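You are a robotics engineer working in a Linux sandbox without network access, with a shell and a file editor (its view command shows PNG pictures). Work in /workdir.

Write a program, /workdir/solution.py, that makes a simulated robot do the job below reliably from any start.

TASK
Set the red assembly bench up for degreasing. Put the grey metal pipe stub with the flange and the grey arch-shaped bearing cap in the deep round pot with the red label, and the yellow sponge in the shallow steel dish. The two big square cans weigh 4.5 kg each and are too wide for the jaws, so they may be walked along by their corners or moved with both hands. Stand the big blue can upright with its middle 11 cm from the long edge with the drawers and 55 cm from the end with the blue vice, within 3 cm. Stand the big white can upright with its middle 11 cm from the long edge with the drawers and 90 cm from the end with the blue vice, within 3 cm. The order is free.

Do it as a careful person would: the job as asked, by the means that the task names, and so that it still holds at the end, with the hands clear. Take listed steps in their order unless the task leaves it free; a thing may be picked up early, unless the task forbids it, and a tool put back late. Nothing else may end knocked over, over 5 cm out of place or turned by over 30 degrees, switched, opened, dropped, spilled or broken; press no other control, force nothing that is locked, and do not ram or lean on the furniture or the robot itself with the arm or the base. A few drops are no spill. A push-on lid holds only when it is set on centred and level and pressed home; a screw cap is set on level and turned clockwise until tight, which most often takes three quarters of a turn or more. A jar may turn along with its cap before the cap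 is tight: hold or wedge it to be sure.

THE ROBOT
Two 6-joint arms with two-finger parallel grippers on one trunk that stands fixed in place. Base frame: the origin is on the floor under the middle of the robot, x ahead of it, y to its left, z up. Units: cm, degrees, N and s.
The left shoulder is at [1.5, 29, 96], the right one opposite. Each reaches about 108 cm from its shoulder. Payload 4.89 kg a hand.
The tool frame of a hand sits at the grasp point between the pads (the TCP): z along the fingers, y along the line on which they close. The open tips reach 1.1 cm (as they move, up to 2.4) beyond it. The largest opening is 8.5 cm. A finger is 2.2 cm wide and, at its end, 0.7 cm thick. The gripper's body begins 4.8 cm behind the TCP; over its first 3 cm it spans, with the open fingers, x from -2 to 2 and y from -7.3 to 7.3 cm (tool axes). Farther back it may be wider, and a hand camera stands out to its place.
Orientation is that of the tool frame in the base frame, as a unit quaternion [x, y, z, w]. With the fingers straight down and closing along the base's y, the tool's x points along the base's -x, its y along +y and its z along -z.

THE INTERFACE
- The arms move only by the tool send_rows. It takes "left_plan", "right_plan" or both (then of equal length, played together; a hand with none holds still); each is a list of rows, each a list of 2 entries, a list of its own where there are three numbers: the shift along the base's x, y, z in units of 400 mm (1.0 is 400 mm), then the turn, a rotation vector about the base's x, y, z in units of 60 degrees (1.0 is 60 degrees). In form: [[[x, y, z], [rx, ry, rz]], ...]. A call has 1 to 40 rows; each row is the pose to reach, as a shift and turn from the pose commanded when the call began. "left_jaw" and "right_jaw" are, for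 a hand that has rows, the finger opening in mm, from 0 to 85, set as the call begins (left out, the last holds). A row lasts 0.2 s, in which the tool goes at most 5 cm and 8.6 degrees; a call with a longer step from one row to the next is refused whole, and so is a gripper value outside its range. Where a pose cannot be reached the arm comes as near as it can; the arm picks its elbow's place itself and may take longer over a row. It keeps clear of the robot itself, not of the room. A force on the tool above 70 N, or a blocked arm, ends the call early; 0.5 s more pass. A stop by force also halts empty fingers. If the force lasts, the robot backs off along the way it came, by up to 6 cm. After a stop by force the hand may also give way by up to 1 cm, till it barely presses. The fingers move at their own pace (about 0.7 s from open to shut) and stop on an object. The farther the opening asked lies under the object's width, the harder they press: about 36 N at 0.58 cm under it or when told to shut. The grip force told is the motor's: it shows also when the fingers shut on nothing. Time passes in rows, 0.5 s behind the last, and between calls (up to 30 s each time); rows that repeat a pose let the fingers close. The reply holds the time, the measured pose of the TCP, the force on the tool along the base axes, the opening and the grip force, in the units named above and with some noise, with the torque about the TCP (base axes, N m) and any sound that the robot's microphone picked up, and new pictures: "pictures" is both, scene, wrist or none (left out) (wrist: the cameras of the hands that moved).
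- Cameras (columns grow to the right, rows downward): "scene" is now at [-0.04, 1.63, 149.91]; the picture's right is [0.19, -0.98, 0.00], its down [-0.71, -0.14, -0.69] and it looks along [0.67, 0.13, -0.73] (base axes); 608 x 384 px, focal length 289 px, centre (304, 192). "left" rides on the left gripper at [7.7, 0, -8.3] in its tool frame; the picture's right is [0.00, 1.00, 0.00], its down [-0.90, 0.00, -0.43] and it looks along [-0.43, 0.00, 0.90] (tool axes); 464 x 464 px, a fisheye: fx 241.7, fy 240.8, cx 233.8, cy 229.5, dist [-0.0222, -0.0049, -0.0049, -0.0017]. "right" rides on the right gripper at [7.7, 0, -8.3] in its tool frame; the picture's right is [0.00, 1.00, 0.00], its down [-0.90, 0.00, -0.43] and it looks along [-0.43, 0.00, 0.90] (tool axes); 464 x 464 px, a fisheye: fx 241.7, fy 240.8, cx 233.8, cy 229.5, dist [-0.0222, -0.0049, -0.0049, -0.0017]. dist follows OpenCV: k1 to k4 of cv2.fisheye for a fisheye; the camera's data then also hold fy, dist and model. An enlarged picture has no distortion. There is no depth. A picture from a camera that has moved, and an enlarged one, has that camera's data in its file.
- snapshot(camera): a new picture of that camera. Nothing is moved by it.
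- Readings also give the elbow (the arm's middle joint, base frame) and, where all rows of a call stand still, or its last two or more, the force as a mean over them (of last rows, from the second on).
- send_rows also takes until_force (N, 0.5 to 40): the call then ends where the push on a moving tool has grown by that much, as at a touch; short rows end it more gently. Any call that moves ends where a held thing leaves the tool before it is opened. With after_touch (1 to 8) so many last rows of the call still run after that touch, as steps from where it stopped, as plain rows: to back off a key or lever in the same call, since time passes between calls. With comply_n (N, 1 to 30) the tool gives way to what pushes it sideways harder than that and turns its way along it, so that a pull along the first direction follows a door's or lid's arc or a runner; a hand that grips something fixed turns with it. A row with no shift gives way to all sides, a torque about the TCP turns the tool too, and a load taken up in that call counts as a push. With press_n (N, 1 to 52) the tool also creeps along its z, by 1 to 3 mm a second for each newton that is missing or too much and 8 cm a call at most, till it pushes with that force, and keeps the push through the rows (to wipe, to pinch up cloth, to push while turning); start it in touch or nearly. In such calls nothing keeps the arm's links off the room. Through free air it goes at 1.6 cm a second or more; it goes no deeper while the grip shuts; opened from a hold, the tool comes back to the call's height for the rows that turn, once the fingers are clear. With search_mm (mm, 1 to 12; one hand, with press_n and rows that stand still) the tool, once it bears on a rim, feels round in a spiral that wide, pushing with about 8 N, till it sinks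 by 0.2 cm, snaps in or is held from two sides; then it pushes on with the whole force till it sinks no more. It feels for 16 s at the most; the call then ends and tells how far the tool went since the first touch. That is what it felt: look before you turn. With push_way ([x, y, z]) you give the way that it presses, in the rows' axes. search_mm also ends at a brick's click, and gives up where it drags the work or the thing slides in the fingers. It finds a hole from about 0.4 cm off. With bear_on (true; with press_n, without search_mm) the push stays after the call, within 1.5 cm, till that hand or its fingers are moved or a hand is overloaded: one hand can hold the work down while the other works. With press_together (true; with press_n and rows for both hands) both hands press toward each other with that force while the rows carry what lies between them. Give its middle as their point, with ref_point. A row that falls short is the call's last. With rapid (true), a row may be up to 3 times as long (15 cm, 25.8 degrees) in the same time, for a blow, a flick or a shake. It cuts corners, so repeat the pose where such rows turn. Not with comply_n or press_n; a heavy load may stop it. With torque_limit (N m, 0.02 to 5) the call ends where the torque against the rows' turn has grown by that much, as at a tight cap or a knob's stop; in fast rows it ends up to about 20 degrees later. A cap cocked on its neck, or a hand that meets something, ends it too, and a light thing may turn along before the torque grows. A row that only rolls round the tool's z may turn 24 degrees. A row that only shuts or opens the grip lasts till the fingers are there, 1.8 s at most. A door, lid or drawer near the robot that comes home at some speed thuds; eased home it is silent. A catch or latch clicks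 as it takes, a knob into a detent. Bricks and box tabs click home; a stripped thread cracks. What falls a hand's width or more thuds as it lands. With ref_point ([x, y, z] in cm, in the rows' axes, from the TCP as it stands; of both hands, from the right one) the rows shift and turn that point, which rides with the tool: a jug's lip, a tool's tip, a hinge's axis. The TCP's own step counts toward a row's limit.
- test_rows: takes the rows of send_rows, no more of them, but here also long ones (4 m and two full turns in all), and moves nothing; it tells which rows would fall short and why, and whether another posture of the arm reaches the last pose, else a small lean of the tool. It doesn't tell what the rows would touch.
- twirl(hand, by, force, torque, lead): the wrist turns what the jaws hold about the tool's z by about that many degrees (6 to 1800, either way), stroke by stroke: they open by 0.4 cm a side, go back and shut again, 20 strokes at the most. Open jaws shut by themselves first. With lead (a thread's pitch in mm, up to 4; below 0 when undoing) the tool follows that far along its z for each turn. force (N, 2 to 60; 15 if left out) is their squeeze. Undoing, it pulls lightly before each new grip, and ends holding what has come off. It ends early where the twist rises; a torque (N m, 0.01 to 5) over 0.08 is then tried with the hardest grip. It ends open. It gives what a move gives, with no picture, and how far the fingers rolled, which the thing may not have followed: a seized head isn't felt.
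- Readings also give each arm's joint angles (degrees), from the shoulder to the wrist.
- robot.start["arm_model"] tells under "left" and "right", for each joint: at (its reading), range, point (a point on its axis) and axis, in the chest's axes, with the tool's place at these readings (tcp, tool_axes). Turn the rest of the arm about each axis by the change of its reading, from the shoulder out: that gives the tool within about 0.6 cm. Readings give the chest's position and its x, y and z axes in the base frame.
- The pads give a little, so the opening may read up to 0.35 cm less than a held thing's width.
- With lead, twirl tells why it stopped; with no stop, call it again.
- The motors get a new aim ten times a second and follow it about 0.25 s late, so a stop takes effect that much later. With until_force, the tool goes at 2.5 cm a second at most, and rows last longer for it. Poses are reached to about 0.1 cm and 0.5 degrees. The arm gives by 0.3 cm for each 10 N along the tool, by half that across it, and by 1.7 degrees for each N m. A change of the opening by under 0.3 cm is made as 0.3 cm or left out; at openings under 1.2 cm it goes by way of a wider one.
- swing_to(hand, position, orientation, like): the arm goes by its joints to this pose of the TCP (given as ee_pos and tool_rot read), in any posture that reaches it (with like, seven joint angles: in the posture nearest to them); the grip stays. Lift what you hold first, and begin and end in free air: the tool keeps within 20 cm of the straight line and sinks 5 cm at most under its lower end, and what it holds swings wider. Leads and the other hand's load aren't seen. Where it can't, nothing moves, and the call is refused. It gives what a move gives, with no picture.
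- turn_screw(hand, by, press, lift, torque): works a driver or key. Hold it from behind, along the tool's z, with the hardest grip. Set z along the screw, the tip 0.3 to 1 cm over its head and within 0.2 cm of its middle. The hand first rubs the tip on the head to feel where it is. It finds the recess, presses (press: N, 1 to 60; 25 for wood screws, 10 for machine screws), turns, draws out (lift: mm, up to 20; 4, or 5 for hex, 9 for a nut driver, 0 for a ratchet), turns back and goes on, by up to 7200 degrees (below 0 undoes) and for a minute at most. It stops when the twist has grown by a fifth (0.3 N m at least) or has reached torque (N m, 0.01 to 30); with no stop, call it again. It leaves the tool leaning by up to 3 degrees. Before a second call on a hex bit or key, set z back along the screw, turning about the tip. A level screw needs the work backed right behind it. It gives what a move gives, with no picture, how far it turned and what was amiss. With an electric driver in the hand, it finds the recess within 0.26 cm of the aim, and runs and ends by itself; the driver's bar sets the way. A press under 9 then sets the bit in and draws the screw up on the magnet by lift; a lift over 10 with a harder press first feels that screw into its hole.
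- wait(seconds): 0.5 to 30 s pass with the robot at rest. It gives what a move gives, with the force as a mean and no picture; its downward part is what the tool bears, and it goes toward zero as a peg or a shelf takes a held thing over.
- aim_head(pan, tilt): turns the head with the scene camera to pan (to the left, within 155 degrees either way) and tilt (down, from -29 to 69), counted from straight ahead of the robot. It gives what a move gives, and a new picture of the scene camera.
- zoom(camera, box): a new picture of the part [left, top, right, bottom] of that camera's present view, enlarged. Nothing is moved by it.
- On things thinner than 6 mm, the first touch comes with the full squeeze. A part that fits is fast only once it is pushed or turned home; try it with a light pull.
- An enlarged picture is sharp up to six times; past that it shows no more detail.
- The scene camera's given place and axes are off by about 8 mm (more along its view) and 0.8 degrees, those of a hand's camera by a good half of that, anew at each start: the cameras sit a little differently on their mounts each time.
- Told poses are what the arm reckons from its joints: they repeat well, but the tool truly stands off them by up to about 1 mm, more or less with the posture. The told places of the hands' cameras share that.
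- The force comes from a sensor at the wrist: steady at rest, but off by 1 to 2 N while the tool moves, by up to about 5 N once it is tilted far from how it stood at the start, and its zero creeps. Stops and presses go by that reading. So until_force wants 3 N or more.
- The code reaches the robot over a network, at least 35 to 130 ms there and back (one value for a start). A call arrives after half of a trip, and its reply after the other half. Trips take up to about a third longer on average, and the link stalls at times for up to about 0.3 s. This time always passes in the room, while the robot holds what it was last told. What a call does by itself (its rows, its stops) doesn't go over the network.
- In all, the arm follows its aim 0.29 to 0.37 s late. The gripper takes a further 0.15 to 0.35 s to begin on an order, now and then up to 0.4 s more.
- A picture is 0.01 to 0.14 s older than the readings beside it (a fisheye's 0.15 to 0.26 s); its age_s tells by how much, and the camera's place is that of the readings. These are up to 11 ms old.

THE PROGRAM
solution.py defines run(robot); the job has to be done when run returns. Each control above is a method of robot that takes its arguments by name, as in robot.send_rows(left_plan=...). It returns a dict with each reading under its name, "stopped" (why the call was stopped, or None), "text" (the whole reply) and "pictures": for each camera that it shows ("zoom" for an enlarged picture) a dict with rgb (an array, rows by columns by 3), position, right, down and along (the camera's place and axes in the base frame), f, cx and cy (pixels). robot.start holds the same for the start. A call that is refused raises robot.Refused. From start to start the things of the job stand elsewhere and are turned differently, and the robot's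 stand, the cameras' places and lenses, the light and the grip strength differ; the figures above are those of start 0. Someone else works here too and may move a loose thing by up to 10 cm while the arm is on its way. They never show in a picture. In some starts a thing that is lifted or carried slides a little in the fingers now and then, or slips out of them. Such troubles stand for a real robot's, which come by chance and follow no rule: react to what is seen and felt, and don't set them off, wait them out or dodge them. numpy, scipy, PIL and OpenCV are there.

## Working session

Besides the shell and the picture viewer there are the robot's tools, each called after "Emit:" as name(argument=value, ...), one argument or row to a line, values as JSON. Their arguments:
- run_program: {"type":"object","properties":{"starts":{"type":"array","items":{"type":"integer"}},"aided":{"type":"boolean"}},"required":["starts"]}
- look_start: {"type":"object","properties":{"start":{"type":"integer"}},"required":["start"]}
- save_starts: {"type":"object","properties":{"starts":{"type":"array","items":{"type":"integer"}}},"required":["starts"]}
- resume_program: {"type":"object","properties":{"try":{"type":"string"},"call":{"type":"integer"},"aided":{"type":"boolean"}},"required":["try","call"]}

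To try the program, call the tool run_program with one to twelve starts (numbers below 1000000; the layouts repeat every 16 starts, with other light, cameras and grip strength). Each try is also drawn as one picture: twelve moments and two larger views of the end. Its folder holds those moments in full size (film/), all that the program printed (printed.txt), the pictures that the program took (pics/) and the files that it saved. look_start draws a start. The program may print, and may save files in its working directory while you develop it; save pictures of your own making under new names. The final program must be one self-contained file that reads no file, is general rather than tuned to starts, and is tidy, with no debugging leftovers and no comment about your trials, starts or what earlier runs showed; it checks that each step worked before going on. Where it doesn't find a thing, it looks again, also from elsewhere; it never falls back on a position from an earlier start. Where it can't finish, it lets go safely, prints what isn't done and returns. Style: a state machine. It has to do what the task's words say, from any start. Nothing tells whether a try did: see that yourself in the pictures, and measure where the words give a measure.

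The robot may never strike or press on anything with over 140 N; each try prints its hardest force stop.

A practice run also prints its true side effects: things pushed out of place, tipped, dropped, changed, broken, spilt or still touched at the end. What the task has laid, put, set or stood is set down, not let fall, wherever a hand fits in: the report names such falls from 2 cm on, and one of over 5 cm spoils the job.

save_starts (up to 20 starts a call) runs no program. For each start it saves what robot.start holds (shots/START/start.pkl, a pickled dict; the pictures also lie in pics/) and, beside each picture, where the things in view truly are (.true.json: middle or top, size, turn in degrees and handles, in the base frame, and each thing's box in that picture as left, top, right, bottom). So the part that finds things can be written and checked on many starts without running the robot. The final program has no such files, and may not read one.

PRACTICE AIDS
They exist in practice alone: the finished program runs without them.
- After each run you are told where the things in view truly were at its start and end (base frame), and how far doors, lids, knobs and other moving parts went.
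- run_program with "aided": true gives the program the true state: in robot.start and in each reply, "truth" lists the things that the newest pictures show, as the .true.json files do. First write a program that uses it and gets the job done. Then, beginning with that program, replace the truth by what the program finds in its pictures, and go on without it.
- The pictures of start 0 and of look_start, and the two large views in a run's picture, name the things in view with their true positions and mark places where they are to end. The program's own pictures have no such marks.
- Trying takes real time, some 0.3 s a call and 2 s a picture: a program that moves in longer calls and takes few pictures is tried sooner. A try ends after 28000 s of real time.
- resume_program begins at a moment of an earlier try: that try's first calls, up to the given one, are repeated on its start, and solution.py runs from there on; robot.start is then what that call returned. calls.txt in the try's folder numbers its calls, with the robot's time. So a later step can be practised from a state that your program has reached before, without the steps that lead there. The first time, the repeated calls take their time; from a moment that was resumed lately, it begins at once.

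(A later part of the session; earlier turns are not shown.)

```bash
cd /workdir && cat src/j_job.py
```

```text
# ---------------------------------------------------------------- the job

SURVEY = ((8, 18, 35), (8, 46, -35), (8, 60, 90), (8, 74, 35), (8, 102, -35))       # u, v, yaw
SECOND_SURVEY = ((14, 5, 0), (26, 6, -30), (24, 35, 0), (24, 60, 0), (24, 85, 0), (22, 112, 0))
CAN_TOLERANCE = 1.3
MOST_TRIES, MOST_SETBACKS = 16, 30


class Job:
    """The state machine: each state is a method that returns the next state."""

    def __init__(self, robot):
        self.body, self.scene, self.plan = Body(robot), None, None
        self.woods, self.errors = {}, None   # each camera's colour of the top and mounting error
        self.holding = False
        self.way_out = []                    # the way back up from where the working hand is
        self.edges = 0.0                     # the length of the edges last seen in the pot
        self.handled = set()                 # the things that the fingers have been at
        self.tries = Counter()

    def run(self):
        state = self.find_bench
        while state:
            try:
                state = state()
            except (Setback, self.body.robot.Refused) as trouble:
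                print(f"{state.__name__}: {trouble}")
                self.tries["setbacks"] += 1
                state = self.after_setback(state)
        for name in self.undone(3.0):
            print(f"Not done: the {name}.")

    def after_setback(self, state):
        """Recover and go on, or wind up when the setbacks have become too many."""
        if state == self.finish or self.tries["setbacks"] > MOST_SETBACKS + 2:
            return None
        if self.tries["setbacks"] < MOST_SETBACKS:
            return self.recover
        return self.abandon if self.holding else self.finish

    # ------------------------------------------------------------ moving

    def carries(self, hand):
        return self.holding and hand == self.plan.hand

    def balls(self, hand):
        if self.carries(hand):
            return laden(self.plan.kind, self.plan.grip, self.body.width(hand))
        return hand_balls(self.body.width(hand))

    def obstacles(self):
        return self.scene.obstacles(self.plan.name if self.holding else None)

    def way_to(self, hand, goal):
        """A clear way for a hand; a load goes over bare bench, and low unless that went wrong."""
        here, balls, blocks = self.body.pose(hand), self.balls(hand), self.obstacles()
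        if not self.carries(hand):
            return plan_flight(hand, here, goal, balls, blocks)
        rise = shaft(hand, here, balls)[::-1]
        bends = safe_route(self.scene, self.plan.name, here.p, goal.p)
        way = plan_flight(hand, rise[-1], goal, balls, blocks, bends)
        if way and not self.plan.mishaps:
            way = lowered(hand, way, balls, blocks, rise[-1].p[2] - here.p[2])
        return way and [pose for pose in rise if pose.p[2] < way[0].p[2] - 1] + way

    def glide(self, hand, goal, opening=None):
        here = self.body.pose(hand)
        if length(goal.p - here.p) < 0.3 and length(turn_between(here.R, goal.R)) < 1.5:
            return
        way = self.way_to(hand, goal)
        if way is None:
            raise Setback("there is no clear way for the arm")
        if not self.body.move(hand, way[1:] + [goal], opening=opening):
            raise Setback(self.body.reading["stopped"])
        if length(goal.p - self.body.pose(hand).p) > 2:
            raise Setback("the arm fell short")

    def fly(self, hand, goal, opening=None):
        """Take a hand to a pose above the loose things, with the other one out of its way."""
        for other in HANDS:
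            if other != hand and length(self.body.pose(other).p - rest_pose(other).p) > 3:
                self.glide(other, rest_pose(other))
        self.glide(hand, goal, opening)

    def height(self):
        return self.body.pose(self.plan.hand).p[2]

    def descend(self, way, guard, step=1.5):
        """Go down along a way, feeling for a touch; tells whether there was none."""
        way = [pose for pose in way[:-1] if pose.p[2] < self.height() - 0.3] + way[-1:]
        return self.body.move(self.plan.hand, way, step, guard)

    def ascend(self):
        way = [pose for pose in self.way_out if pose.p[2] > self.height() + 0.3]
        if way and not self.body.move(self.plan.hand, way, 2.5):
            raise Setback(self.body.reading["stopped"])
        self.way_out = []

    def gripping(self):
        hand, hold = self.plan.hand, self.plan.kind.hold
        return abs(self.body.width(hand) - hold.width) < 0.7 and self.body.squeeze(hand) > 1.5

    # ------------------------------------------------------------ looking

    def prepare(self, view):
        view.colours = Colours(view, self.woods[view.name])
        return view.correct(self.errors[view.name]) if self.errors else view

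    def look(self, hand):
        view = self.prepare(self.body.snapshot(hand))
        if self.holding:
            load = self.plan.kind.block(self.body.pose(hand) @ self.plan.grip)
            view.blot_block(view.unhidden, load, 0.8)
        return view

    def look_from_above(self, place, height=44):
        """Look down on a place with the handier hand, turned no more than its reach asks for."""
        busy = self.plan and self.plan.hand
        hand = min(self.scene.hands,
                   key=lambda hand: length(place - ARM_BASE[hand]) - 15 * (hand == busy))
        yaw = bearing(-self.body.pose(hand).R[:, 0])
        for more in (0, 45, -45, 90, -90, 180):
            pose = viewpoint(hand, place, yaw + more, height)
            if clearance(hand, [pose], self.balls(hand), self.obstacles()) > 2:
                self.fly(hand, pose)
                break
        return self.look(hand)

    def tour(self, stations):
        """Pictures from all the stations, each taken by the hands that get there."""
        views, bench = [], self.scene.bench
        for hand in HANDS:
            for u, v, yaw in stations[::-int(SIDE[hand])]:
                place = bench.place((u, -v, 0))
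                far = {other: length((place - ARM_BASE[other])[:2]) for other in HANDS}
                if far[hand] > max(75, min(far.values())):
                    continue
                place = ARM_BASE[hand] + (place - ARM_BASE[hand]) * min(1, 75 / far[hand])
                pose = viewpoint(hand, place, bench.yaw + (yaw if yaw < 90 else -90 * SIDE[hand]))
                if clearance(hand, [pose], self.balls(hand), self.obstacles()) > 3:
                    self.fly(hand, pose)
                    views.append(self.body.snapshot(hand))
        return views

    def learn_wood(self, views):
        for name in {view.name for view in views}:
            self.woods[name] = wood_colour([view for view in views if view.name == name])

    def calibrate(self, views):
        """Fix the bench's place and the cameras' errors, if the pictures show enough for that."""
        self.learn_wood(views)
        bench, _ = exact_bench([self.prepare(view) for view in views], self.scene.bench)
        errors = mounting_errors(views, bench)
        bench, sure = exact_bench([view.correct(errors[view.name]) for view in views], bench)
        if sure:
            hands = [hand for hand in HANDS if any(view.name == hand for view in views)]
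            self.scene, self.errors = Scene(bench, hands), errors
        return sure

    def find(self, name, views, near=None):
        """Look for a thing in pictures and note where and how it lies; tells if it was found."""
        scene, things, kind = self.scene, self.scene.things, KINDS[name]
        score, pose = locate(scene, name, kind, views, near)
        if score < 0.75 and name in self.handled & FALLEN.keys():
            fallen_score, fallen_pose = locate(scene, name, FALLEN[name], views, near)
            if fallen_score > score + 0.05:
                kind, score, pose = FALLEN[name], fallen_score, fallen_pose
        if score < (0.65 if kind.small else 0.38):
            return False
        if name in things:
            old, period = things[name], kind.period
            pose = Pose.flat(*pose.p[:2], old.yaw + (period and wrap(pose.yaw - old.yaw, period)))
            for other, home in HOMES.items():
                if home == name and scene.at_home(other):
                    things[other] = pose @ old.inverse() @ things[other]
        things[name], scene.kinds[name] = pose, kind
        return True

    def refresh(self, view, wanted):
        """Look again for a thing, and for all else in good view; tells whether it was found."""
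        found = []
        for name, pose in list(self.scene.things.items()):
            hidden = self.scene.in_pot(name) or self.holding and name == self.plan.name
            shown = name == wanted or view.shows(self.scene.top(name))
            if shown and not hidden and self.find(name, [view], pose.p):
                found.append(name)
        return wanted in found

    def pot_has_gained(self):
        """Whether there is more metal in the pot than at the last look."""
        view = self.look_from_above(self.scene.things["pot"].p, 42)
        self.refresh(view, "pot")
        before, self.edges = self.edges, edges_in(self.scene.things["pot"], view)
        return self.edges > before + 18

    def undone(self, tolerance=CAN_TOLERANCE):
        things = self.scene.things if self.scene else {}
        cans = [name for name in CAN_GOALS if name not in things
                or length(things[name].p - self.scene.goal(name)) > tolerance]
        return [name for name in HOMES if not (things and self.scene.at_home(name))] + cans

    # ------------------------------------------------------------ states: taking stock

    def find_bench(self):
        views = self.body.views(self.body.reading["pictures"])
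        for pan in (None, 0, 45, -45):
            if pan is not None:
                views.append(self.body.look_round(pan))
            self.learn_wood(views)
            bench = rough_bench([self.prepare(view) for view in views])
            if bench is not None:
                self.scene = Scene(bench)
                return self.survey
        return self.finish

    def survey(self):
        self.tries["survey"] += 1
        views = []
        for stations in (SURVEY, SECOND_SURVEY) if self.tries["survey"] <= 8 else ():
            views += self.tour(stations)
            if not views or not (self.errors or self.calibrate(views)):
                continue
            views = [self.prepare(view) for view in views]
            for name in KINDS:
                if not (self.scene.at_home(name) or self.find(name, views)):
                    self.scene.things.pop(name, None)
            self.scene.clutter = clutter(self.scene, views)
            if len(self.scene.things) == len(KINDS):
                self.scene.bystanders = self.scene.bystanders or self.scene.clutter
                break
        return self.choose if self.errors else self.finish

    def choose(self):
        things, self.plan = self.scene.things, None
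        todo = [name for name in self.undone() if self.tries[name] < MOST_TRIES
                and name in things and HOMES.get(name, name) in things]
        if "bearing cap" in todo:            # the stub is to stand on the cap, so it has to wait
            todo.sort(key=lambda name: name == "pipe stub")
        for name in todo:
            self.plan = (plan_delivery if name in HOMES else plan_walk)(self.scene, name)
            if self.plan:
                self.tries[name] += 1
                return self.approach
        return self.review

    # ------------------------------------------------------------ states: handling a thing

    def grasp_way(self):
        plan = self.plan
        tool = self.scene.things[plan.name] @ plan.grip.inverse()
        return shaft(plan.hand, tool, hand_balls(plan.kind.hold.opening))

    def approach(self):
        plan, things = self.plan, self.scene.things
        before = dict(things)
        if len(plan.steps) > 4:
            midway = (things[plan.name].p + self.scene.goal(plan.name)) / 2
            self.refresh(self.look_from_above(midway), None)
        self.fly(plan.hand, self.grasp_way()[0], plan.kind.hold.opening)
        if not self.refresh(self.look(plan.hand), plan.name):
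            raise Setback(f"the {plan.name} is not where it was")
        moved = any(displaced(things[name], before[name]) for name in before)
        return self.choose if moved or self.scene.kinds[plan.name] is not plan.kind else self.grasp

    def grasp(self):
        plan, way = self.plan, self.grasp_way()
        self.way_out = way[::-1]
        self.handled.add(plan.name)
        if not self.descend(way, 8):
            raise Setback(f"the fingers met something above the {plan.name}")
        thing, view = self.scene.things[plan.name], self.look(plan.hand)
        score, seen = locate(self.scene, plan.name, plan.kind, [view], thing.p)
        if (score < 0.25 or length(seen.p - thing.p) > 2) and self.tries[plan.name, "gone"] < 2:
            self.tries[plan.name, "gone"] += 1
            raise Setback(f"the {plan.name} is not between the fingers")
        self.body.jaws(plan.hand, plan.kind.hold.squeezed)
        if not self.gripping():
            raise Setback(f"the fingers did not close on the {plan.name}")
        self.holding, self.way_out = True, []
        return self.carry if plan.name in HOMES else self.walk

    def way_down(self):
        way = (way_to_handover if self.plan.handover else way_home)(self.scene, self.plan)
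        if way is None:
            raise Setback(f"there is no way to set the {self.plan.name} down")
        return way

    def carry(self):
        plan, way = self.plan, self.way_down()
        home = None if plan.handover else HOMES[plan.name]
        place = self.scene.top(home) if home else way[-1].p
        higher = way[0].raised(2 + 6 * min(plan.mishaps, 2))
        self.fly(plan.hand, lookout(self.scene, plan.hand, higher, place, self.balls(plan.hand)))
        if not self.gripping():
            raise Setback(f"the {plan.name} slipped out")
        if not self.refresh(self.look(plan.hand), home) and home:
            raise Setback(f"the {home} is not where it was")
        way = self.way_down()
        self.fly(plan.hand, way[0])
        self.way_out = way[::-1]
        return self.set_down

    def set_down(self):
        plan, way = self.plan, self.way_out[::-1]
        seat = way[-1]
        if plan.name == "pipe stub" and self.scene.at_home("bearing cap") and not plan.handover:
            seat = seat.raised(self.scene.kinds["bearing cap"].height)
        upper = [pose for pose in way if pose.p[2] > seat.p[2] + 1] + [seat.raised(0.8)]
        if self.descend(upper, 6):
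            self.descend([way[-1].raised(-0.1 if plan.name == "sponge" else -1.0)], 4, 0.2)
        if not self.gripping():
            raise Setback(f"the {plan.name} slipped out")
        if self.height() > seat.p[2] + 3 + plan.mishaps:
            raise Setback(f"the {plan.name} met something on its way down")
        if self.height() > seat.p[2] + 0.8:               # it has turned in the fingers
            self.descend([seat.raised(0.5)], 14, 0.2)
        self.scene.things[plan.name] = way[-1] @ plan.grip
        return self.release

    def walk(self):
        plan, body = self.plan, self.body
        can, held = self.scene.things[plan.name], plan.grip.inverse()
        aim, width = body.pose(plan.hand), body.width(plan.hand)
        for count, (poses, can) in enumerate(gait(can, plan.steps)):
            if not body.move(plan.hand, [pose @ held for pose in poses], 1.5, origin=aim):
                raise Setback(body.reading["stopped"])
            aim, self.scene.things[plan.name] = poses[-1] @ held, can
            force, spread = body.force(plan.hand), body.width(plan.hand) - width
            slack = count > 3 and force[2] > -10          # the cap has crept down the pads
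            cocked = not -0.2 < spread < 0.065            # it is about to twist out of them
            caught = length(force[:2]) > 20
            if count > 0 and (slack or cocked or caught):
                break
        poses = [can @ tipped(0, 0, pitch) @ held for pitch in (0.75, 0.5, 0.25, 0, 0)]
        body.move(plan.hand, poses, origin=aim)
        self.way_out = shaft(plan.hand, body.pose(plan.hand), hand_balls(7.5))[::-1]
        return self.release

    def release(self):
        hand = self.plan.hand
        for opening in self.plan.kind.hold.loosened:
            self.body.jaws(hand, opening)
            self.body.move(hand, [self.body.pose(hand).raised(1.3)])
        self.holding = False
        self.ascend()
        return self.inspect

    def inspect(self):
        """See where the thing that was last handled is now."""
        name, things = self.plan.name, self.scene.things
        in_pot = self.scene.in_pot(name)
        if not in_pot and self.refresh(self.look_from_above(things[name].p), name):
            return self.survey if self.plan.mishaps > 2 else self.choose
        if HOMES.get(name) == "pot" and self.pot_has_gained():
            things[name] = things[name] if in_pot else things["pot"]
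            return self.choose
        del things[name]
        return self.survey

    # ------------------------------------------------------------ states: setbacks and the end

    def recover(self):
        """Get clear after a setback, keeping hold only of a small thing that is still held well."""
        plan = self.plan
        if plan is None or plan.name not in self.scene.things:
            return self.survey if self.scene else self.finish
        hand, hold = plan.hand, plan.kind.hold
        if self.holding and plan.name in HOMES and self.gripping():
            plan.mishaps += 1
            plan.handover |= plan.mishaps > 2
            self.ascend()
            return self.carry if plan.mishaps < 6 else self.abandon
        if self.holding:
            below = self.body.pose(hand) @ plan.grip
            self.scene.things[plan.name] = Pose.flat(*below.p[:2], below.yaw)
            self.way_out = shaft(hand, self.body.pose(hand), hand_balls(hold.opening))[::-1]
            self.holding = False
        self.body.jaws(hand, max(self.body.width(hand) + 0.6, hold.loosened[0]))
        self.ascend()
        return self.inspect

    def abandon(self):
        """Lower the load straight down until it rests on something, to let it go there."""
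        plan, pose, balls = self.plan, self.body.pose(self.plan.hand), self.balls(self.plan.hand)
        way = shaft(plan.hand, pose.raised(TOP - lowest(pose, balls)), balls)
        self.way_out = way[::-1]
        self.descend(way, 5, 1.0)
        below = way[-1] @ plan.grip
        self.scene.things[plan.name] = Pose.flat(*below.p[:2], below.yaw)
        return self.release

    def review(self):
        """Look over all that has been placed, and search anew for what is still to do."""
        self.tries["review"] += 1
        before = self.undone(2.0)
        for name in ("pot", *CAN_GOALS, "dish"):
            if name in self.scene.things:
                self.refresh(self.look_from_above(self.scene.things[name].p), name)
        if self.tries["review"] > 2 or not self.undone(2.0):
            return self.finish
        return self.survey if before else self.choose

    def finish(self):
        if self.scene:
            self.ascend()
            for hand in HANDS:
                self.glide(hand, rest_pose(hand))


def displaced(pose, other):
    return length(pose.p - other.p) > 1.5 or abs(wrap(pose.yaw - other.yaw)) > 10


def run(robot):
    Job(robot).run()
```

```bash
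cd /workdir && cat src/e_view.py src/h_walk.py src/b_kin.py src/c_body.py; cat rp.py
```

```text
# ---------------------------------------------------------------- pictures

class View:
    """One picture with its camera, whose mounting error can be corrected afterwards."""

    def __init__(self, name, picture, body=()):
        self.name, self.rgb, self.body = name, picture["rgb"], np.reshape(body, (-1, 4))
        u, _, v = np.linalg.svd(np.array([picture["right"], picture["down"], picture["along"]]).T)
        self.told = self.pose = Pose(np.array(picture["position"], float), u @ v)
        self.focal = np.array([picture["f"], picture.get("fy", picture["f"])])
        self.centre = np.array([picture["cx"], picture["cy"]])
        self.dist = picture.get("dist")

    def correct(self, error):
        """Apply a mounting error: a shift in cm and a turn in degrees, in the camera's axes."""
        self.pose = self.told @ Pose(error[:3], turn(error[3:]))
        return self

    def project(self, points):
        q = self.pose.local(points)
        if self.dist is None:
            return q[..., :2] / np.maximum(q[..., 2:], 1e-3) * self.focal + self.centre
        radius = np.hypot(q[..., 0], q[..., 1]) + 1e-9
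        angle = np.minimum(np.arctan2(radius, q[..., 2]), 1.5)
        bent = angle * np.polyval([*self.dist[::-1], 1.0], angle ** 2)
        return q[..., :2] * (bent / radius)[..., None] * self.focal + self.centre

    def sample(self, image, points):
        """Values of an image of this view at a 2-D array of places; zero outside it."""
        uv = np.clip(self.project(points), -9, 9999).astype(np.float32)
        return cv2.remap(image, uv[..., 0], uv[..., 1], cv2.INTER_LINEAR)

    def shows(self, point):
        """Whether a place lies well inside the picture and is seen from above."""
        sight = (point - self.pose.p) / length(point - self.pose.p)
        return sight @ self.pose.R[:, 2] > 0.7 and sight[2] < -0.6

    def blot(self, mask, points):
        """Clear the part of a mask that the hull of some places covers."""
        if (self.pose.local(points)[:, 2] > 0).any():
            outline = cv2.convexHull(np.clip(self.project(points), -3000, 3000).astype(np.int32))
            cv2.fillConvexPoly(mask, outline, 0)

    def blot_block(self, mask, block, grown=0.3):
        ring = np.array([block.outline(z, grown) for z in (0, block.size[2] / 2, block.size[2])])
        self.blot(mask, np.vstack([*ring, *(ring + np.roll(ring, 1, 1)) / 2]))

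    @cached_property
    def unhidden(self):
        """Mask of the pixels that show the room and not the robot or the lens's dark rim."""
        rows, columns = np.indices(self.rgb.shape[:2])
        mask = np.ones(rows.shape, np.uint8)
        if self.dist is not None:
            mask[np.hypot(columns - self.centre[0], rows - self.centre[1]) > 243] = 0
        angles = np.arange(10) * np.pi / 5
        for ball in self.body:
            sight = ball[:3] - self.pose.p
            radius = ball[3] + 0.35
            if sight @ self.pose.R[:, 2] > 0.5 and length(sight) > 1.3 * radius:
                a, b = np.linalg.svd(sight[None])[2][1:]
                self.blot(mask, ball[:3] + radius * (np.outer(np.cos(angles), a)
                                                     + np.outer(np.sin(angles), b)))
        return mask


def ramp(values, low, high):
    return np.clip((values - low) / (high - low), 0, 1).astype(np.float32)


def log_colours(rgb):
    """Red over green, blue over green and brightness, as logarithms."""
    logs = np.log(cv2.GaussianBlur(rgb.astype(np.float32), (0, 0), 0.7) + 4)
    return np.dstack([logs[..., 0] - logs[..., 1], logs[..., 2] - logs[..., 1], logs[..., 1]])


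def wood_colour(views):
    """The bench top's colour as one camera renders it: the warmest of the common dull colours."""
    pixels = np.vstack([log_colours(view.rgb)[view.unhidden > 0][::3] for view in views])
    red, blue, light = pixels.T
    pixels = pixels[(np.abs(red + blue) < 0.25) & (np.abs(red - blue - 0.3) < 0.45) & (light > 3.7)]
    warmth = pixels[:, 0] - pixels[:, 1]
    mode = np.percentile(warmth, 90)
    for _ in range(10):
        mode = np.median(warmth[np.abs(warmth - mode) < 0.1])
    return np.median(pixels[np.abs(warmth - mode) < 0.1], 0)


class Colours:
    """Soft masks of a view's colours, judged against the bench top's brown."""

    def __init__(self, view, wood):
        red, blue, light = np.moveaxis(log_colours(view.rgb) - wood.astype(np.float32), 2, 0)
        warm, green = 1 + (red - blue) / 0.33, -(red + blue) / 2      # grey is 0, 0; wood is 1, 0
        dull, lit = ramp(np.abs(green), 0.2, 0.1), ramp(light, -1.5, -1.0)
        self.light = light
        self.wood = ramp(warm, 0.3, 0.7) * ramp(warm, 2.0, 1.6) * dull * lit
        self.grey = ramp(warm, 0.7, 0.3) * ramp(warm, -1.0, -0.5) * dull * lit
        self.white = self.grey * ramp(light, 0.25, 0.55)
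        self.blue = ramp(warm, -0.6, -1.2) * ramp(green, 0.12, 0.04) * lit
        self.not_wood = 1 - self.wood
        self.sponge = ramp(green, 0.15, 0.33) * ramp(blue, 0.15, 0.0) * lit
        self.pot = np.maximum(ramp(light - 0.4 * ramp(warm, 1.5, 2.0), -0.85, -1.35),
                              ramp(green, -0.2, -0.4))
        self.screw_cap = ramp(warm, -0.9, -0.5) * ramp(light, 0.55, 0.3)


def lattice(frame, xs, ys, height=0.0):
    """Places on a level grid of a frame; rows run along its x, columns along its y."""
    x, y = np.meshgrid(xs, ys, indexing="ij")
    return frame.place(np.dstack([x, y, np.full(x.shape, height)]))


# ---------------------------------------------------------------- the bench and the cameras
# The bench frame has its origin at the top's corner between the drawer edge and the vice end,
# x into the bench, and y along the drawer edge out beyond the vice end.

def rough_bench(views):
    """The bench frame to a few cm: where the wood begins, and where it ends at the vice."""
    axis = np.arange(-160.0, 160.0)
    places = lattice(Pose.flat(0, 0, 0), axis, axis)
    wood, seen = np.zeros(places.shape[:2], np.float32), np.zeros(places.shape[:2], np.float32)
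    for view in views:
        shown = view.sample(view.unhidden, places) * (np.hypot(*places[..., :2].T).T < 150)
        wood += shown * (view.sample(view.colours.wood, places) > 0.7)
        seen += shown
    wood, seen = wood / np.maximum(seen, 1), np.minimum(seen, 1)
    best = (0.0, None)
    for yaw in range(-90, 91):
        warp = cv2.getRotationMatrix2D((160, 160), -yaw, 1.0)
        w, s = (cv2.warpAffine(image, warp, (320, 320))[160:] for image in (wood, seen))
        total = np.cumsum(w.sum(1))
        step = (total[16:] - total[8:-8]) - 2 * (total[8:-8] - total[:-16])
        front = int(step.argmax()) + 9
        if step.max() > best[0]:
            end = int(np.cumsum((w - 0.12 * s)[front:front + 25].sum(0)).argmax()) - 160
            best = (step.max(), Pose.flat(0, 0, yaw) @ Pose.flat(front + 3, end + 8.5, 0, 0))
    return best[1] if best[0] > 150 else None


def grain_matches(first, second, bench):
    """Pairs of places where two views put the same patch of the top's grain."""
    res, half, reach = 0.25, 12, 10
    places = lattice(bench, np.arange(-3, 42, res), np.arange(-135, 3, res))
    grains, masks = [], []
    for view in (first, second):
        steep = (view.pose.p[2] - TOP) / np.linalg.norm(places - view.pose.p, axis=2) > 0.62
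        bare = view.sample(cv2.GaussianBlur(view.colours.wood, (0, 0), 2), places) > 0.8
        mask = (bare & steep & (view.sample(view.unhidden, places) > 0)).astype(np.float32)
        light = view.sample(view.colours.light, places) * mask
        smooth = [cv2.GaussianBlur(light, (0, 0), s) / (cv2.GaussianBlur(mask, (0, 0), s) + 1e-4)
                  for s in (1.0, 5.0)]
        grains.append((smooth[0] - smooth[1]) * mask)
        masks.append(cv2.blur(mask, (2 * half + 1, 2 * half + 1)))
    pairs, wide = [], half + reach
    for i, j in itertools.product(*(range(wide, n - wide, half) for n in places.shape[:2])):
        if min(masks[0][i, j], masks[1][i, j]) < 0.93:
            continue
        fit = cv2.matchTemplate(grains[1][i - wide:i + wide + 1, j - wide:j + wide + 1],
                                grains[0][i - half:i + half + 1, j - half:j + half + 1],
                                cv2.TM_CCOEFF_NORMED)
        a, b = np.unravel_index(fit.argmax(), fit.shape)
        if fit[a, b] > 0.6 and 0 < min(a, b) and max(a, b) < 2 * reach:
            shift = [k - reach + (c[0] - c[2]) / (2 * (c[0] - 2 * c[1] + c[2]) - 1e-9)
                     for k, c in ((a, fit[a - 1:a + 2, b]), (b, fit[a, b - 1:b + 2]))]
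            pairs.append((places[i, j], places[i, j] + bench.R[:, :2] @ shift * res))
    return np.reshape(pairs, (-1, 2, 3))


def mounting_errors(views, bench):
    """Each hand camera's mounting error, such that all views agree on the top's grain."""
    sights = []
    for first, second in itertools.combinations(views, 2):
        pairs = grain_matches(first, second, bench)
        if len(pairs):
            sights.append([(view, view.pose.local(pairs[:, k]))
                           for k, view in enumerate((first, second))])

    def on_top(view, rays, errors):
        error = errors.reshape(2, 6)[HANDS.index(view.name)]
        pose = view.told @ Pose(error[:3], turn(error[3:]))
        rays = rays @ pose.R.T
        return pose.p[:2] + rays[:, :2] * (TOP - pose.p[2]) / rays[:, 2:]

    def residuals(errors):
        gaps = [(on_top(*a, errors) - on_top(*b, errors)).ravel() / 0.12 for a, b in sights]
        return np.concatenate(gaps + [errors / 0.4])

    errors = least_squares(residuals, np.zeros(12), loss="soft_l1").x
    errors = least_squares(residuals, errors, loss="cauchy").x
    return dict(zip(HANDS, errors.reshape(2, 6)))


def outline_points(view, bench, axis, reach):
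    """Places where the wood ends at the drawer edge (axis 0) or at the vice end (axis 1)."""
    outward = (-1, 1)[axis]
    if bench.local(view.pose.p)[axis] * outward > -2:
        return np.zeros((0, 3))                    # from outside, the top's side blurs its edge
    across = np.arange(-reach - 1.5, reach + 1.5, 0.1) * outward
    if axis == 0:
        places = lattice(bench, across, np.arange(-140.0, -15.0)).swapaxes(0, 1).copy()
    else:
        places = lattice(bench, np.arange(2.0, 60.0), across)
    wood, light, shown = (view.sample(image, places) for image in
                          (view.colours.wood, view.colours.light, view.unhidden))
    points = []
    for row in np.flatnonzero(shown.all(1)):
        step = np.convolve(wood[row], np.repeat([-1, 1], 15) / 15, "valid")
        k = int(step.argmax()) + 15
        rise = np.diff(np.exp(light[row, k - 6:k + 7])).clip(0) ** 2
        near = length(places[row, k] - view.pose.p) < 85
        if step.max() > 0.7 and near and light[row, k + 8] > light[row, k - 8] + 0.15:
            offset = np.average(np.arange(12) - 5.5, weights=rise + 1e-9)
            points.append(places[row, k] + offset * (places[row, 1] - places[row, 0]))
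    return np.reshape(points, (-1, 3))


def exact_bench(views, bench):
    """The bench frame fitted to its two edges, and whether both were seen well."""
    for reach in (7.0, 2.0):
        edges = [[outline_points(view, bench, axis, reach) for view in views] for axis in (0, 1)]
        edges = [bench.local(np.vstack(points)) for points in edges]

        def gaps(x, edges=edges):
            frame = Pose.flat(*x, 0)
            return [frame.local(points)[:, axis] for axis, points in enumerate(edges)]

        x = [np.median(points[:, axis]) if len(points) else 0 for axis, points in enumerate(edges)]
        x = least_squares(lambda x: np.concatenate(gaps(x) + [1e-3 * x]), x + [0],
                          loss="soft_l1", f_scale=0.2).x
        bench = bench @ Pose.flat(*x, 0)
    front, end = (int((np.abs(gap) < 0.5).sum()) for gap in gaps(x))
    return bench, front >= 40 and end >= 10


# ---------------------------------------------------------------- walking a can
# A can is held by its screw cap, tipped onto its rear edge, and swivelled on one rear corner
# after the other. A step is the side of that corner (1 is left) and the angle of the swivel.
# The first step, with side 0, draws it some cm forward if it needs room behind, and tips it.

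REAR_CORNER = np.array([8.0, 6.0, 0.0])
WALK_PITCH, WALK_ROLL = 4.0, 6.0
SKID = 1.0                                   # how far its foot may slide back and outward
SWIVELS = np.arange(0.0, 31.0, 6.0)


def about_corner(side, rotation):
    corner = REAR_CORNER * (1, side, 1)
    return Pose(corner - rotation @ corner, rotation)


def tipped(side, roll=1.0, pitch=1.0):
    """A can tipped onto one rear corner, in the frame of the standing can."""
    lean = turn([-side * roll * WALK_ROLL, 0, 0]) @ turn([0, pitch * WALK_PITCH, 0])
    return about_corner(side, lean)


def gait(can, steps):
    """For each step, the poses that the can goes through, and where it would stand after it."""
    for side, amount in steps:
        if side == 0:
            can = can @ Pose.flat(-amount, 0, 0, 0)
            yield [can @ tipped(0, 0, pitch) for pitch in (0, 0, 0.25, 0.5, 0.75, 1)], can
            continue
        stands = [can @ about_corner(side, spin(angle))
                  for angle in np.linspace(0, amount, int(abs(amount) / 3) + 2)]
        can = stands[-1]
        yield ([stands[0] @ tipped(side, roll) for roll in (0.33, 0.67, 1)]
               + [stand @ tipped(side) for stand in stands]
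               + [can @ tipped(side, roll) for roll in (1, 0.67, 0.33, 0)]), can


def plan_steps(scene, name):
    """Few steps that bring a can square to its goal, clear of all else; None if there are none."""
    res, corner = 0.25, np.array([-20.0, -150.0])
    cells = lattice(scene.bench, np.arange(corner[0], 60, res), np.arange(corner[1], 0, res))
    cells = np.pad(cells, ((0, 0), (0, 0), (0, 1)))[:, :, None]
    body, blocks = KINDS[name].parts[0], scene.obstacles(name)
    levels = [(gaps(cells, [block for block in blocks if block.size[2] > low], 3.0), high)
              for low, high in ((0, 0), (3, 11), (15, 20))]

    def flat(vectors):
        return vectors[..., 0] + 1j * vectors[..., 1]

    def room(middles, yaws, side):
        least = 3.0
        for field, z in levels:
            rim = flat(tipped(side).place(body.rim(z))) + SKID * (1 + side * 1j) * (1 - z / 22)
            points = middles[..., None] + np.exp(1j * np.radians(yaws))[..., None] * rim
            i, j = (np.clip((values - low) / res + 0.5, 0, count - 1).astype(int)
                    for values, low, count in zip((points.real, points.imag), corner, field.shape))
            least = np.minimum(least, field[i, j].min(-1))
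        return least

    start, goal = scene.bench.inverse() @ scene.things[name], flat(np.array(CAN_GOALS[name]))
    square, edge = 90 * round(start.yaw / 90), min(8.0, start.p[0] - 0.5)
    most_off, draws = min(2.0, abs(flat(start.p) - goal) - 0.4), np.arange(0.0, 3.1)
    middles, yaws = flat(start.p) - draws * flat(start.R[:, 0]), np.full(len(draws), start.yaw)
    gap = np.maximum(room(middles, yaws, 1), room(middles, yaws, -1))
    costs = draws + 5 * (1.0 - gap).clip(0)
    trails, seen = np.column_stack([0 * draws, draws])[:, None], np.zeros(0, int)
    wedged, best = min(0, gap.max() - 0.5), (1e9, None)
    while len(costs) and trails.shape[1] < 24:
        children, least = [], wedged if trails.shape[1] < 4 else 0
        for side, way in itertools.product((1, -1), repeat=2):
            arm = flat(REAR_CORNER * (1, side, 1))
            new_yaws = yaws[:, None] + way * SWIVELS
            pivots = middles + arm * np.exp(1j * np.radians(yaws))
            moved = pivots[:, None] - arm * np.exp(1j * np.radians(new_yaws))
            gap = np.where((moved.real > edge) & (pivots.real > 2)[:, None],
                           room(moved, new_yaws, side), -9)
            gap = np.minimum.accumulate(gap, 1)
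            allowed = (gap > least) & (SWIVELS > 0) & (np.abs(new_yaws - square) < 100)
            parent, k = np.nonzero(allowed)
            children.append((moved[parent, k], new_yaws[parent, k],
                             costs[parent] + 1 + (2.0 - gap[parent, k]).clip(0) ** 2,
                             parent, np.column_stack([0 * k + side, way * SWIVELS[k]])))
        middles, yaws, costs, parents, steps = map(np.concatenate, zip(*children))
        off, askew = np.abs(middles - goal), np.abs(yaws - square)
        totals = costs + off + 8 * (off - 0.6).clip(0) + askew / 20
        totals[(off > most_off) | (askew > 20)] = np.inf
        if len(totals) and totals.min() < best[0]:
            k = totals.argmin()
            best = (totals[k], [*trails[parents[k]].tolist(), steps[k].tolist()])
        outlook = costs + off / 4 + (askew - 20).clip(0) / 30
        keys = (np.column_stack([middles.real * 2, middles.imag * 2, yaws / 6]).round().astype(int)
                @ (1, 1000, 1000000))
        order = np.argsort(outlook)
        order = order[np.sort(np.unique(keys[order], return_index=True)[1])]
        order = order[(outlook[order] < best[0]) & ~np.isin(keys[order], seen)][:1200]
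        seen = np.r_[seen, keys[order]]
        trails = np.concatenate([trails[parents[order]], steps[order, None]], 1)
        middles, yaws, costs = middles[order], yaws[order], costs[order]
    return best[1]


def plan_walk(scene, name):
    """The grasp with which the most of a can's steps can be made."""
    steps = plan_steps(scene, name)
    if steps is None:
        return None
    balls, blocks = hand_balls(KINDS[name].hold.width), scene.obstacles(name)
    strides, best = [poses for poses, _ in gait(scene.things[name], steps)], None
    for plan in grasps(scene, name):
        held, count = plan.grip.inverse(), 0
        while count < len(steps) and clearance(
                plan.hand, [pose @ held for pose in strides[count][2::3]], balls, blocks) > 1:
            count += 1
        if count > (len(best.steps) if best else 1):
            best = replace(plan, steps=steps[:count])
        if count == len(steps):
            break
    return best


# ---------------------------------------------------------------- the arms' shape

UPPER_ARM, FOREARM, WRIST_OFFSET, WRIST_LINK, HAND_LENGTH = 42.5, 39.2, 13.3, 10.0, 24.2
SIDE = {"left": 1.0, "right": -1.0}
ARM_BASE = {hand: np.array([6.0, 42.0 * side, 96.0]) for hand, side in SIDE.items()}
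MOST_ROLL = 170.0


def tip_reach(opening):
    """How far the finger tips stand beyond the TCP."""
    return float(np.interp(opening, [2.5, 4.0, 6.0, 7.0, 8.5], [2.45, 2.3, 1.97, 1.7, 1.17]))


class Posture:
    """Elbow-up inverse kinematics of one arm for a list of tool poses."""

    def __init__(self, hand, poses):
        self.p = np.array([pose.p for pose in poses])
        self.R = np.array([pose.R for pose in poses])
        side, base, z = SIDE[hand], ARM_BASE[hand], self.R[:, :, 2]
        wrist = self.p - HAND_LENGTH * z
        rel = wrist - base
        radius = np.hypot(rel[:, 0], rel[:, 1])
        heading = np.arctan2(rel[:, 1], rel[:, 0]) + side * np.arcsin(
            np.minimum(1, WRIST_OFFSET / radius))
        out = np.stack([np.cos(heading), np.sin(heading), 0 * heading], 1)
        across = np.cross(UP, out)
        link = np.cross(z, across)
        upright = np.linalg.norm(link, axis=1)
        link /= upright[:, None] + 1e-9
        knuckle = wrist - WRIST_LINK * link
        r, h = ((knuckle - base) * out).sum(1), (knuckle - base)[:, 2]
        span = np.hypot(r, h)
        lift = np.arctan2(h, r) + np.arccos(np.clip(
            (span ** 2 + UPPER_ARM ** 2 - FOREARM ** 2) / (2 * span * UPPER_ARM), -1, 1))
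        elbow = base + UPPER_ARM * (np.cos(lift)[:, None] * out + np.sin(lift)[:, None] * UP)
        x = self.R[:, :, 0]
        self.roll = np.degrees(np.arctan2((np.cross(link, x) * z).sum(1), -(link * x).sum(1)))
        self.slack = UPPER_ARM + FOREARM - span
        self.fits = ((self.slack > 1.0) & (span > 22) & (r > 2) & (radius > WRIST_OFFSET + 8)
                     & (upright > 0.4) & (np.abs(self.roll) < MOST_ROLL))
        inward = -side * WRIST_OFFSET * across
        self.links = [(base + inward, elbow + inward, 6.0, 7), (elbow + inward, elbow, 6.5, 3),
                      (elbow, knuckle - inward, 4.5, 9),
                      (knuckle - 1.2 * inward, knuckle + 0.2 * inward, 4.6, 5),
                      (knuckle, wrist + 2.5 * link, 4.4, 4),
                      (wrist - 2.5 * z, wrist + 4 * z, 4.4, 3)]

    def reachable(self):
        """Whether the arm can run through all the poses without passing a joint's end."""
        return bool(self.fits.all() and (np.abs(np.diff(self.roll)) < 90).all())

    def arm_balls(self):
        """Balls (x, y, z, radius) that fill the links, for each pose."""
        balls = []
        for a, b, radius, count in self.links:
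            for t in np.linspace(0, 1, count):
                centre = a + (b - a) * t
                balls.append(np.column_stack([centre, np.full(len(centre), radius)]))
        return np.stack(balls, 1)

    def carried(self, balls):
        """Balls given in the tool frame, placed at each pose."""
        centres = np.einsum("nij,kj->nki", self.R, balls[:, :3]) + self.p[:, None]
        radii = np.broadcast_to(balls[:, 3:], centres.shape[:2] + (1,))
        return np.concatenate([centres, radii], 2)


def string_of_balls(first, last, radius, count):
    return [[*point, radius] for point in np.linspace(first, last, count)]


def hand_balls(opening):
    """Balls (x, y, z, radius) in the tool frame that fill the hand and its camera."""
    tip, half = tip_reach(opening), opening / 2
    swing = np.radians(np.interp(opening, [0, 3.5, 6, 8.5], [46, 29, 16, 0]))
    knuckle = (3.06 + 3.15 * np.cos(swing) + 0.38 * np.sin(swing),
               -8.35 + 3.15 * np.sin(swing) - 0.38 * np.cos(swing))
    finger = []
    for x in (-0.7, 0.7):
        finger += string_of_balls((x, half + 0.38, tip - 0.4), (x, half + 0.4, tip - 1.8), 0.4, 3)
        finger += string_of_balls((x, half + 0.55, tip - 2.5), (x, half + 0.9, tip - 4.3), 0.6, 3)
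        finger += string_of_balls((x, half + 2.5, tip - 5.15), (x, *knuckle), 0.62, 5)
        finger += string_of_balls((x, half + 0.7, tip - 5.0), (x, 1.3, -7.7), 1.1, 4)
    finger = np.array(finger)
    body = [[0, y, -6.8, 2.0] for y in (-1.8, 0, 1.8)]
    body += [[2.9 * np.cos(a), 2.9 * np.sin(a), -8.9, 1.0] for a in np.arange(12) * np.pi / 6]
    body += string_of_balls((0, 0, -11.2), (0, 0, -19), 4.0, 5)
    plug = [[-4.55, y, z, 0.75] for y in (-1.0, 1.0) for z in (-9.1, -10.6, -12.1)]
    camera = [[x, y, z, 0.7] for y in (-0.55, 0.55)
              for x, z in ((8.95, -11.0), (7.95, -11.6), (7.4, -10.1), (8.35, -9.45))]
    camera += string_of_balls((7.0, 0, -11.6), (4.5, 0, -12.6), 0.9, 3)
    return np.vstack([finger, finger * [1, -1, 1, 1], body, plug, camera])
from dev import *
import re
def load(run):
    d=glob.glob('/workdir/runs/%s*'%run)[0]; f=open(d+'/replies.pkl','rb'); out=[]
    while True:
        try: out.append(pickle.load(f))
        except EOFError: break
    V={}; T={}; tr={}; last=None
    for i,(n,kw,r) in enumerate(out):
        if 'left_ee_pos' in r: last=r
        for t in r.get('truth') or []: tr[t['name']]=t
        T[i]=dict(tr)
        if n=='snapshot':
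            k,p=list(r['pictures'].items())[0]; p=dict(p); p['rgb']=cv2.imdecode(p['rgb'],1)
            V[i]=View(k,p,bodyballs(last)); V[i].reading=last
    txt=open(d+'/trace.txt').read()
    m=[l for l in txt.split('\n') if l.startswith('    bench') and 'left' in l][0]
    nums=[float(x) for x in re.findall(r'-?\d+\.\d*',m)]
    B=Pose.flat(nums[0],nums[1],nums[3]); E={'left':np.array(nums[4:10]),'right':np.array(nums[10:16])}
    n0=int(re.findall(r'#(\d+)',txt[:txt.index('STATE choose')])[-1])
    W={h:wood_colour([v for i,v in V.items() if v.name==h and i<=n0]) for h in {v.name for i,v in V.items() if i<=n0}}
    for v in V.values(): v.correct(E[v.name]); v.colours=Colours(v,W[v.name])
    return B,V,T,out
def evid(name,v,B,P,S=14):
    k=KINDS[name]; masks=hiding_masks([v],B,fitting_blocks(B,FITTINGS) if k.small else [],k.small)
    ax=np.arange(-S,S,.1); ims=[]
    for p in k.patches:
        e=evidence([v],masks,p.colours,P,ax,ax)[0]; im=np.repeat(((e+1)*127).astype(np.uint8)[...,None],3,2)
        cv2.polylines(im,[((p.outline[:,1::-1]+S)*10).astype(np.int32)],True,(255,0,0),1); ims.append(Image.fromarray(im[::-1,::-1]))
    return ims
def sheet(ims,cols,h,out='/tmp/m.png'):
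    fs=[]
    for i,im in enumerate(ims):
        if isinstance(im,np.ndarray): im=Image.fromarray(im)
        fs.append('/tmp/_s%d.png'%i); im.save(fs[-1])
    mont(fs,out,cols,h)
```

```bash
cd /workdir && sed -n 255,365p runs/022_start112/trace.txt | cut -c1-170; ls runs/022_start112/pics | tail -30
```

```text
  #147 snapshot {'camera': 'left'}
  #148 t486 l n12  [57.16, 6.6, 125.73] F [0.6, 0.2, -0.5] T [-0.02, 0.08, 0.0] w 7.56 0.0 
  #149 t489 l n7  [55.05, 7.24, 125.74] F [0.6, 0.3, 0.2] T [-0.04, 0.08, -0.02] w 7.56 0.0 
  #150 snapshot {'camera': 'left'}
  #151 t491 l n9  [61.32, 24.5, 125.66] F [-0.6, -0.4, -0.3] T [0.05, -0.11, -0.01] w 7.56 0.0 
  #152 snapshot {'camera': 'left'}
  #153 t495 l n12  [61.3, 61.31, 125.73] F [-0.7, -0.5, 0.4] T [0.07, -0.14, 0.0] w 7.56 0.1 
  #154 snapshot {'camera': 'left'}
  #155 t498 l n11  [32.07, 51.98, 133.94] F [0.1, 0.7, 0.0] T [-0.08, 0.01, 0.0] w 7.56 0.1 
  #156 t503 r n20  [61.26, 5.26, 125.71] F [-0.5, -0.6, -0.8] T [0.1, -0.09, 0.0] w 7.56 0.0 
  #157 snapshot {'camera': 'right'}
  #158 t506 r n12  [61.35, -31.48, 125.79] F [-0.6, -0.3, -0.6] T [0.02, -0.08, 0.0] w 7.56 0.0 
  #159 snapshot {'camera': 'right'}
    locate blue can 6 0.81 [58.78 19.85] 17 err [-0.02 -0.25] z11.7
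    locate white can 6 0.77 [ 58.36 -14.68] 72 err [ 0.06 -0.18] z11.7
    locate pot 6 0.47 [71.13 48.9 ] 0 err [ 0.13 -0.1 ] z8.5
    locate dish 6 0.87 [ 65.79 -33.3 ] 102 err [-0.01 -0.  ] z1.2
    locate bearing cap 6 0.51 [ 78.64 -41.72] -91 err [  8.44 -91.52] z1.5
    locate pipe stub 6 0.38 [ 80.18 -37.93] 53 err [  5.98 -28.13] z2.6
    locate pipe stub* 6 0.68 [ 74.23 -10.26] 81 err [ 0.03 -0.46] z2.6
  #160 t511 r n12  [31.98, -52.0, 133.94] F [-0.6, -0.5, -0.5] T [0.06, -0.1, 0.0] w 7.56 0.1 
  #161 t516 l n19  [78.62, 14.89, 125.71] F [-0.6, -0.5, -1.1] T [0.04, -0.13, 0.04] w 7.56 0.0 
  #162 snapshot {'camera': 'left'}
  #163 t518 l n9  [78.74, 40.01, 125.7] F [0.1, -1.2, -0.3] T [0.16, -0.01, 0.01] w 7.56 0.1 
  #164 snapshot {'camera': 'left'}
  #165 t521 l n9  [79.75, 64.99, 125.67] F [-1.1, -0.4, -0.9] T [0.08, -0.21, 0.0] w 7.56 0.2 
  #166 snapshot {'camera': 'left'}
  #167 t523 l n6  [68.65, 69.93, 125.79] F [-0.1, 0.4, -0.1] T [-0.05, -0.04, 0.02] w 7.56 0.1 
  #168 snapshot {'camera': 'left'}
  #169 t527 l n13  [32.02, 51.92, 133.96] F [-0.1, -0.4, -0.4] T [0.06, -0.01, 0.02] w 7.56 0.1 
  #170 t532 r n20  [78.68, -10.11, 125.68] F [-0.9, -1.3, -0.9] T [0.18, -0.19, 0.05] w 7.56 0.0 
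  #171 snapshot {'camera': 'right'}
  #172 t534 r n9  [76.79, -37.14, 125.77] F [-0.7, -0.2, -0.7] T [0.02, -0.1, 0.01] w 7.56 0.1 
  #173 snapshot {'camera': 'right'}
    locate blue can 12 0.81 [58.78 19.85] 17 err [-0.02 -0.25] z11.7
    locate white can 12 0.77 [ 58.25 -14.65] 72 err [-0.05 -0.15] z11.7
    locate pot 12 0.52 [71.13 49.02] 0 err [0.13 0.02] z8.5
    locate dish 12 0.88 [ 65.79 -33.3 ] 102 err [-0.01 -0.  ] z1.2
    locate bearing cap 12 0.46 [ 78.78 -41.98] -91 err [  8.58 -91.78] z1.5
    locate pipe stub 12 0.35 [ 80.52 -38.72] 0 err [  6.32 -28.92] z2.6
    locate pipe stub* 12 0.59 [74.19 -9.77] 80 err [-0.01  0.03] z2.6
    bench [47.   74.89 88.  ] 0.01 {'left': array([ 0.42,  0.6 , -0.48, -0.  , -0.16,  0.05]), 'right': array([-0.69, -0.63, -0.12, -0.05, -0.18,  0.27])}
STATE choose 
STATE review 
  #174 t541 r n15  [31.99, -52.0, 133.93] F [-0.6, -0.1, -0.5] T [0.03, -0.1, 0.0] w 7.56 0.1 
  #175 t544 l n15  [78.28, 51.68, 123.68] F [-0.9, 0.8, -0.5] T [-0.12, -0.15, -0.01] w 7.56 0.0 
  #176 snapshot {'camera': 'left'}
    locate pot 1 0.76 [71.13 48.9 ] 0 err [ 0.13 -0.1 ] z8.5
  #177 t548 l n11  [66.07, 22.49, 123.79] F [-0.3, 0.3, -0.4] T [-0.02, -0.05, 0.0] w 7.56 0.1 
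  #178 snapshot {'camera': 'left'}
    locate blue can 1 0.88 [58.86 19.93] 17 err [ 0.06 -0.17] z11.7
    locate pot 1 0.56 [71.49 50.66] 0 err [0.49 1.66] z8.5
  #179 t552 l n15  [32.02, 51.97, 133.98] F [-0.1, 0.6, -0.4] T [-0.1, -0.04, -0.01] w 7.56 0.0 
  #180 t556 r n16  [65.45, -17.26, 123.64] F [-0.9, -0.7, -0.8] T [0.08, -0.14, 0.0] w 7.56 0.2 
  #181 snapshot {'camera': 'right'}
    locate white can 1 0.87 [ 58.28 -14.61] 72 err [-0.02 -0.11] z11.7
    locate sponge 1 0.82 [ 66.26 -34.21] 99 err [ 0.46 -1.01] z1.9
    locate dish 1 0.81 [ 65.91 -33.79] 101 err [ 0.11 -0.49] z1.2
  #182 t558 r n7  [73.14, -36.55, 123.74] F [-0.5, -0.3, -1.0] T [0.04, -0.07, 0.0] w 7.56 0.1 
  #183 snapshot {'camera': 'right'}
    locate sponge 1 0.83 [ 65.85 -33.2 ] 104 err [0.05 0.  ] z1.9
    locate dish 1 0.93 [ 65.79 -33.3 ] 102 err [-0.01 -0.  ] z1.2
STATE survey 
  #184 t562 r n14  [31.96, -51.92, 134.03] F [-0.2, -0.4, -1.1] T [0.07, -0.02, -0.01] w 7.56 0.1 
  #185 t566 l n17  [61.28, 5.32, 125.64] F [-0.5, -0.5, 0.5] T [0.06, -0.09, 0.01] w 7.56 0.1 
  #186 snapshot {'camera': 'left'}
  #187 t570 l n12  [57.16, 6.63, 125.75] F [-0.3, -0.4, 0.2] T [0.04, -0.05, -0.02] w 7.56 0.0 
  #188 t572 l n7  [55.02, 7.22, 125.74] F [-0.3, 0.1, 0.6] T [-0.01, -0.06, -0.01] w 7.56 0.0 
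  #189 snapshot {'camera': 'left'}
  #190 t575 l n9  [61.35, 24.46, 125.73] F [-0.3, 0.2, 0.2] T [-0.04, -0.06, 0.0] w 7.56 0.1 
  #191 snapshot {'camera': 'left'}
  #192 t578 l n12  [61.31, 61.38, 125.65] F [-0.8, -0.6, 0.6] T [0.11, -0.13, 0.03] w 7.56 0.0 
  #193 snapshot {'camera': 'left'}
  #194 t581 l n11  [32.04, 51.93, 134.02] F [0.2, 0.0, -0.1] T [0.03, 0.02, 0.01] w 7.56 0.0 
  #195 t586 r n20  [61.24, 5.27, 125.69] F [-0.5, -0.9, -0.7] T [0.13, -0.08, 0.01] w 7.56 0.0 
  #196 snapshot {'camera': 'right'}
  #197 t589 r n12  [61.37, -31.5, 125.69] F [-0.6, -0.1, -0.1] T [0.02, -0.06, 0.01] w 7.56 0.2 
  #198 snapshot {'camera': 'right'}
    locate blue can 6 0.81 [58.78 19.85] 17 err [-0.02 -0.25] z11.7
    locate white can 6 0.77 [ 58.36 -14.68] 72 err [ 0.06 -0.18] z11.7
    locate pot 6 0.47 [71.13 48.9 ] 0 err [ 0.13 -0.1 ] z8.5
    locate dish 6 0.87 [ 65.79 -33.3 ] 102 err [-0.01 -0.  ] z1.2
    locate bearing cap 6 0.51 [ 78.64 -41.6 ] -91 err [  8.44 -91.4 ] z1.5
    locate pipe stub 6 0.37 [ 78.43 -38.02] 135 err [  4.23 -28.22] z2.6
    locate pipe stub* 6 0.69 [ 74.11 -10.24] 81 err [-0.09 -0.44] z2.6
  #199 t594 r n12  [32.02, -52.0, 133.97] F [-0.5, -0.3, -0.6] T [0.06, -0.07, 0.01] w 7.56 0.0 
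  #200 t599 l n19  [78.69, 14.9, 125.61] F [-0.9, -0.1, -0.9] T [0.02, -0.16, 0.04] w 7.56 0.2 
  #201 snapshot {'camera': 'left'}
  #202 t602 l n9  [78.69, 40.0, 125.81] F [-0.8, -0.1, 0.1] T [0.01, -0.16, 0.01] w 7.56 0.1 
  #203 snapshot {'camera': 'left'}
  #204 t604 l n9  [79.75, 65.01, 125.62] F [-1.5, -0.3, -0.9] T [0.05, -0.25, -0.01] w 7.56 0.0 
  #205 snapshot {'camera': 'left'}
  #206 t606 l n6  [68.6, 69.89, 125.82] F [-0.1, -0.4, -0.6] T [0.05, 0.0, 0.01] w 7.56 0.1 
  #207 snapshot {'camera': 'left'}
  #208 t610 l n13  [32.06, 51.96, 133.93] F [-1.0, -0.3, 0.3] T [0.07, -0.16, 0.01] w 7.56 0.1 
  #209 t615 r n20  [78.68, -10.13, 125.67] F [-1.0, -0.9, -1.6] T [0.14, -0.22, 0.02] w 7.56 0.1 
  #210 snapshot {'camera': 'right'}
  #211 t617 r n9  [76.67, -37.1, 125.79] F [-0.9, -0.6, -0.6] T [0.1, -0.12, 0.0] w 7.56 0.0 
  #212 snapshot {'camera': 'right'}
    locate blue can 12 0.81 [58.78 19.85] 17 err [-0.02 -0.25] z11.7
    locate white can 12 0.77 [ 58.36 -14.68] 72 err [ 0.06 -0.18] z11.7
    locate pot 12 0.52 [71.13 49.02] 0 err [0.13 0.02] z8.5
    locate dish 12 0.89 [ 65.8  -33.26] 102 err [0.   0.04] z1.2
    locate bearing cap 12 0.47 [ 78.9  -41.98] -91 err [  8.7  -91.78] z1.5
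    locate pipe stub 12 0.34 [ 78.19 -38.1 ] 135 err [  3.99 -28.3 ] z2.6
    locate pipe stub* 12 0.61 [74.05 -9.87] 80 err [-0.15 -0.07] z2.6
    bench [47.   74.89 88.  ] 0.01 {'left': array([ 0.42,  0.6 , -0.48, -0.  , -0.16,  0.05]), 'right': array([-0.69, -0.63, -0.12, -0.05, -0.18,  0.27])}
STATE choose 
STATE review 
  #213 t624 r n15  [32.1, -51.99, 133.96] F [-0.3, -0.7, -0.5] T [0.11, -0.03, 0.0] w 7.56 0.0 
  #214 t628 l n15  [78.35, 51.61, 123.68] F [-1.1, 0.3, -0.5] T [-0.04, -0.19, 0.01] w 7.56 0.0 
291_left.json
291_left.png
293_left.json
293_left.png
295_left.json
295_left.png
299_right.json
299_right.png
301_right.json
301_right.png
304_left.json
304_left.png
306_left.json
306_left.png
308_left.json
308_left.png
310_left.json
310_left.png
313_right.json
313_right.png
316_right.json
316_right.png
319_left.json
319_left.png
321_left.json
321_left.png
324_right.json
324_right.png
326_right.json
326_right.png
```

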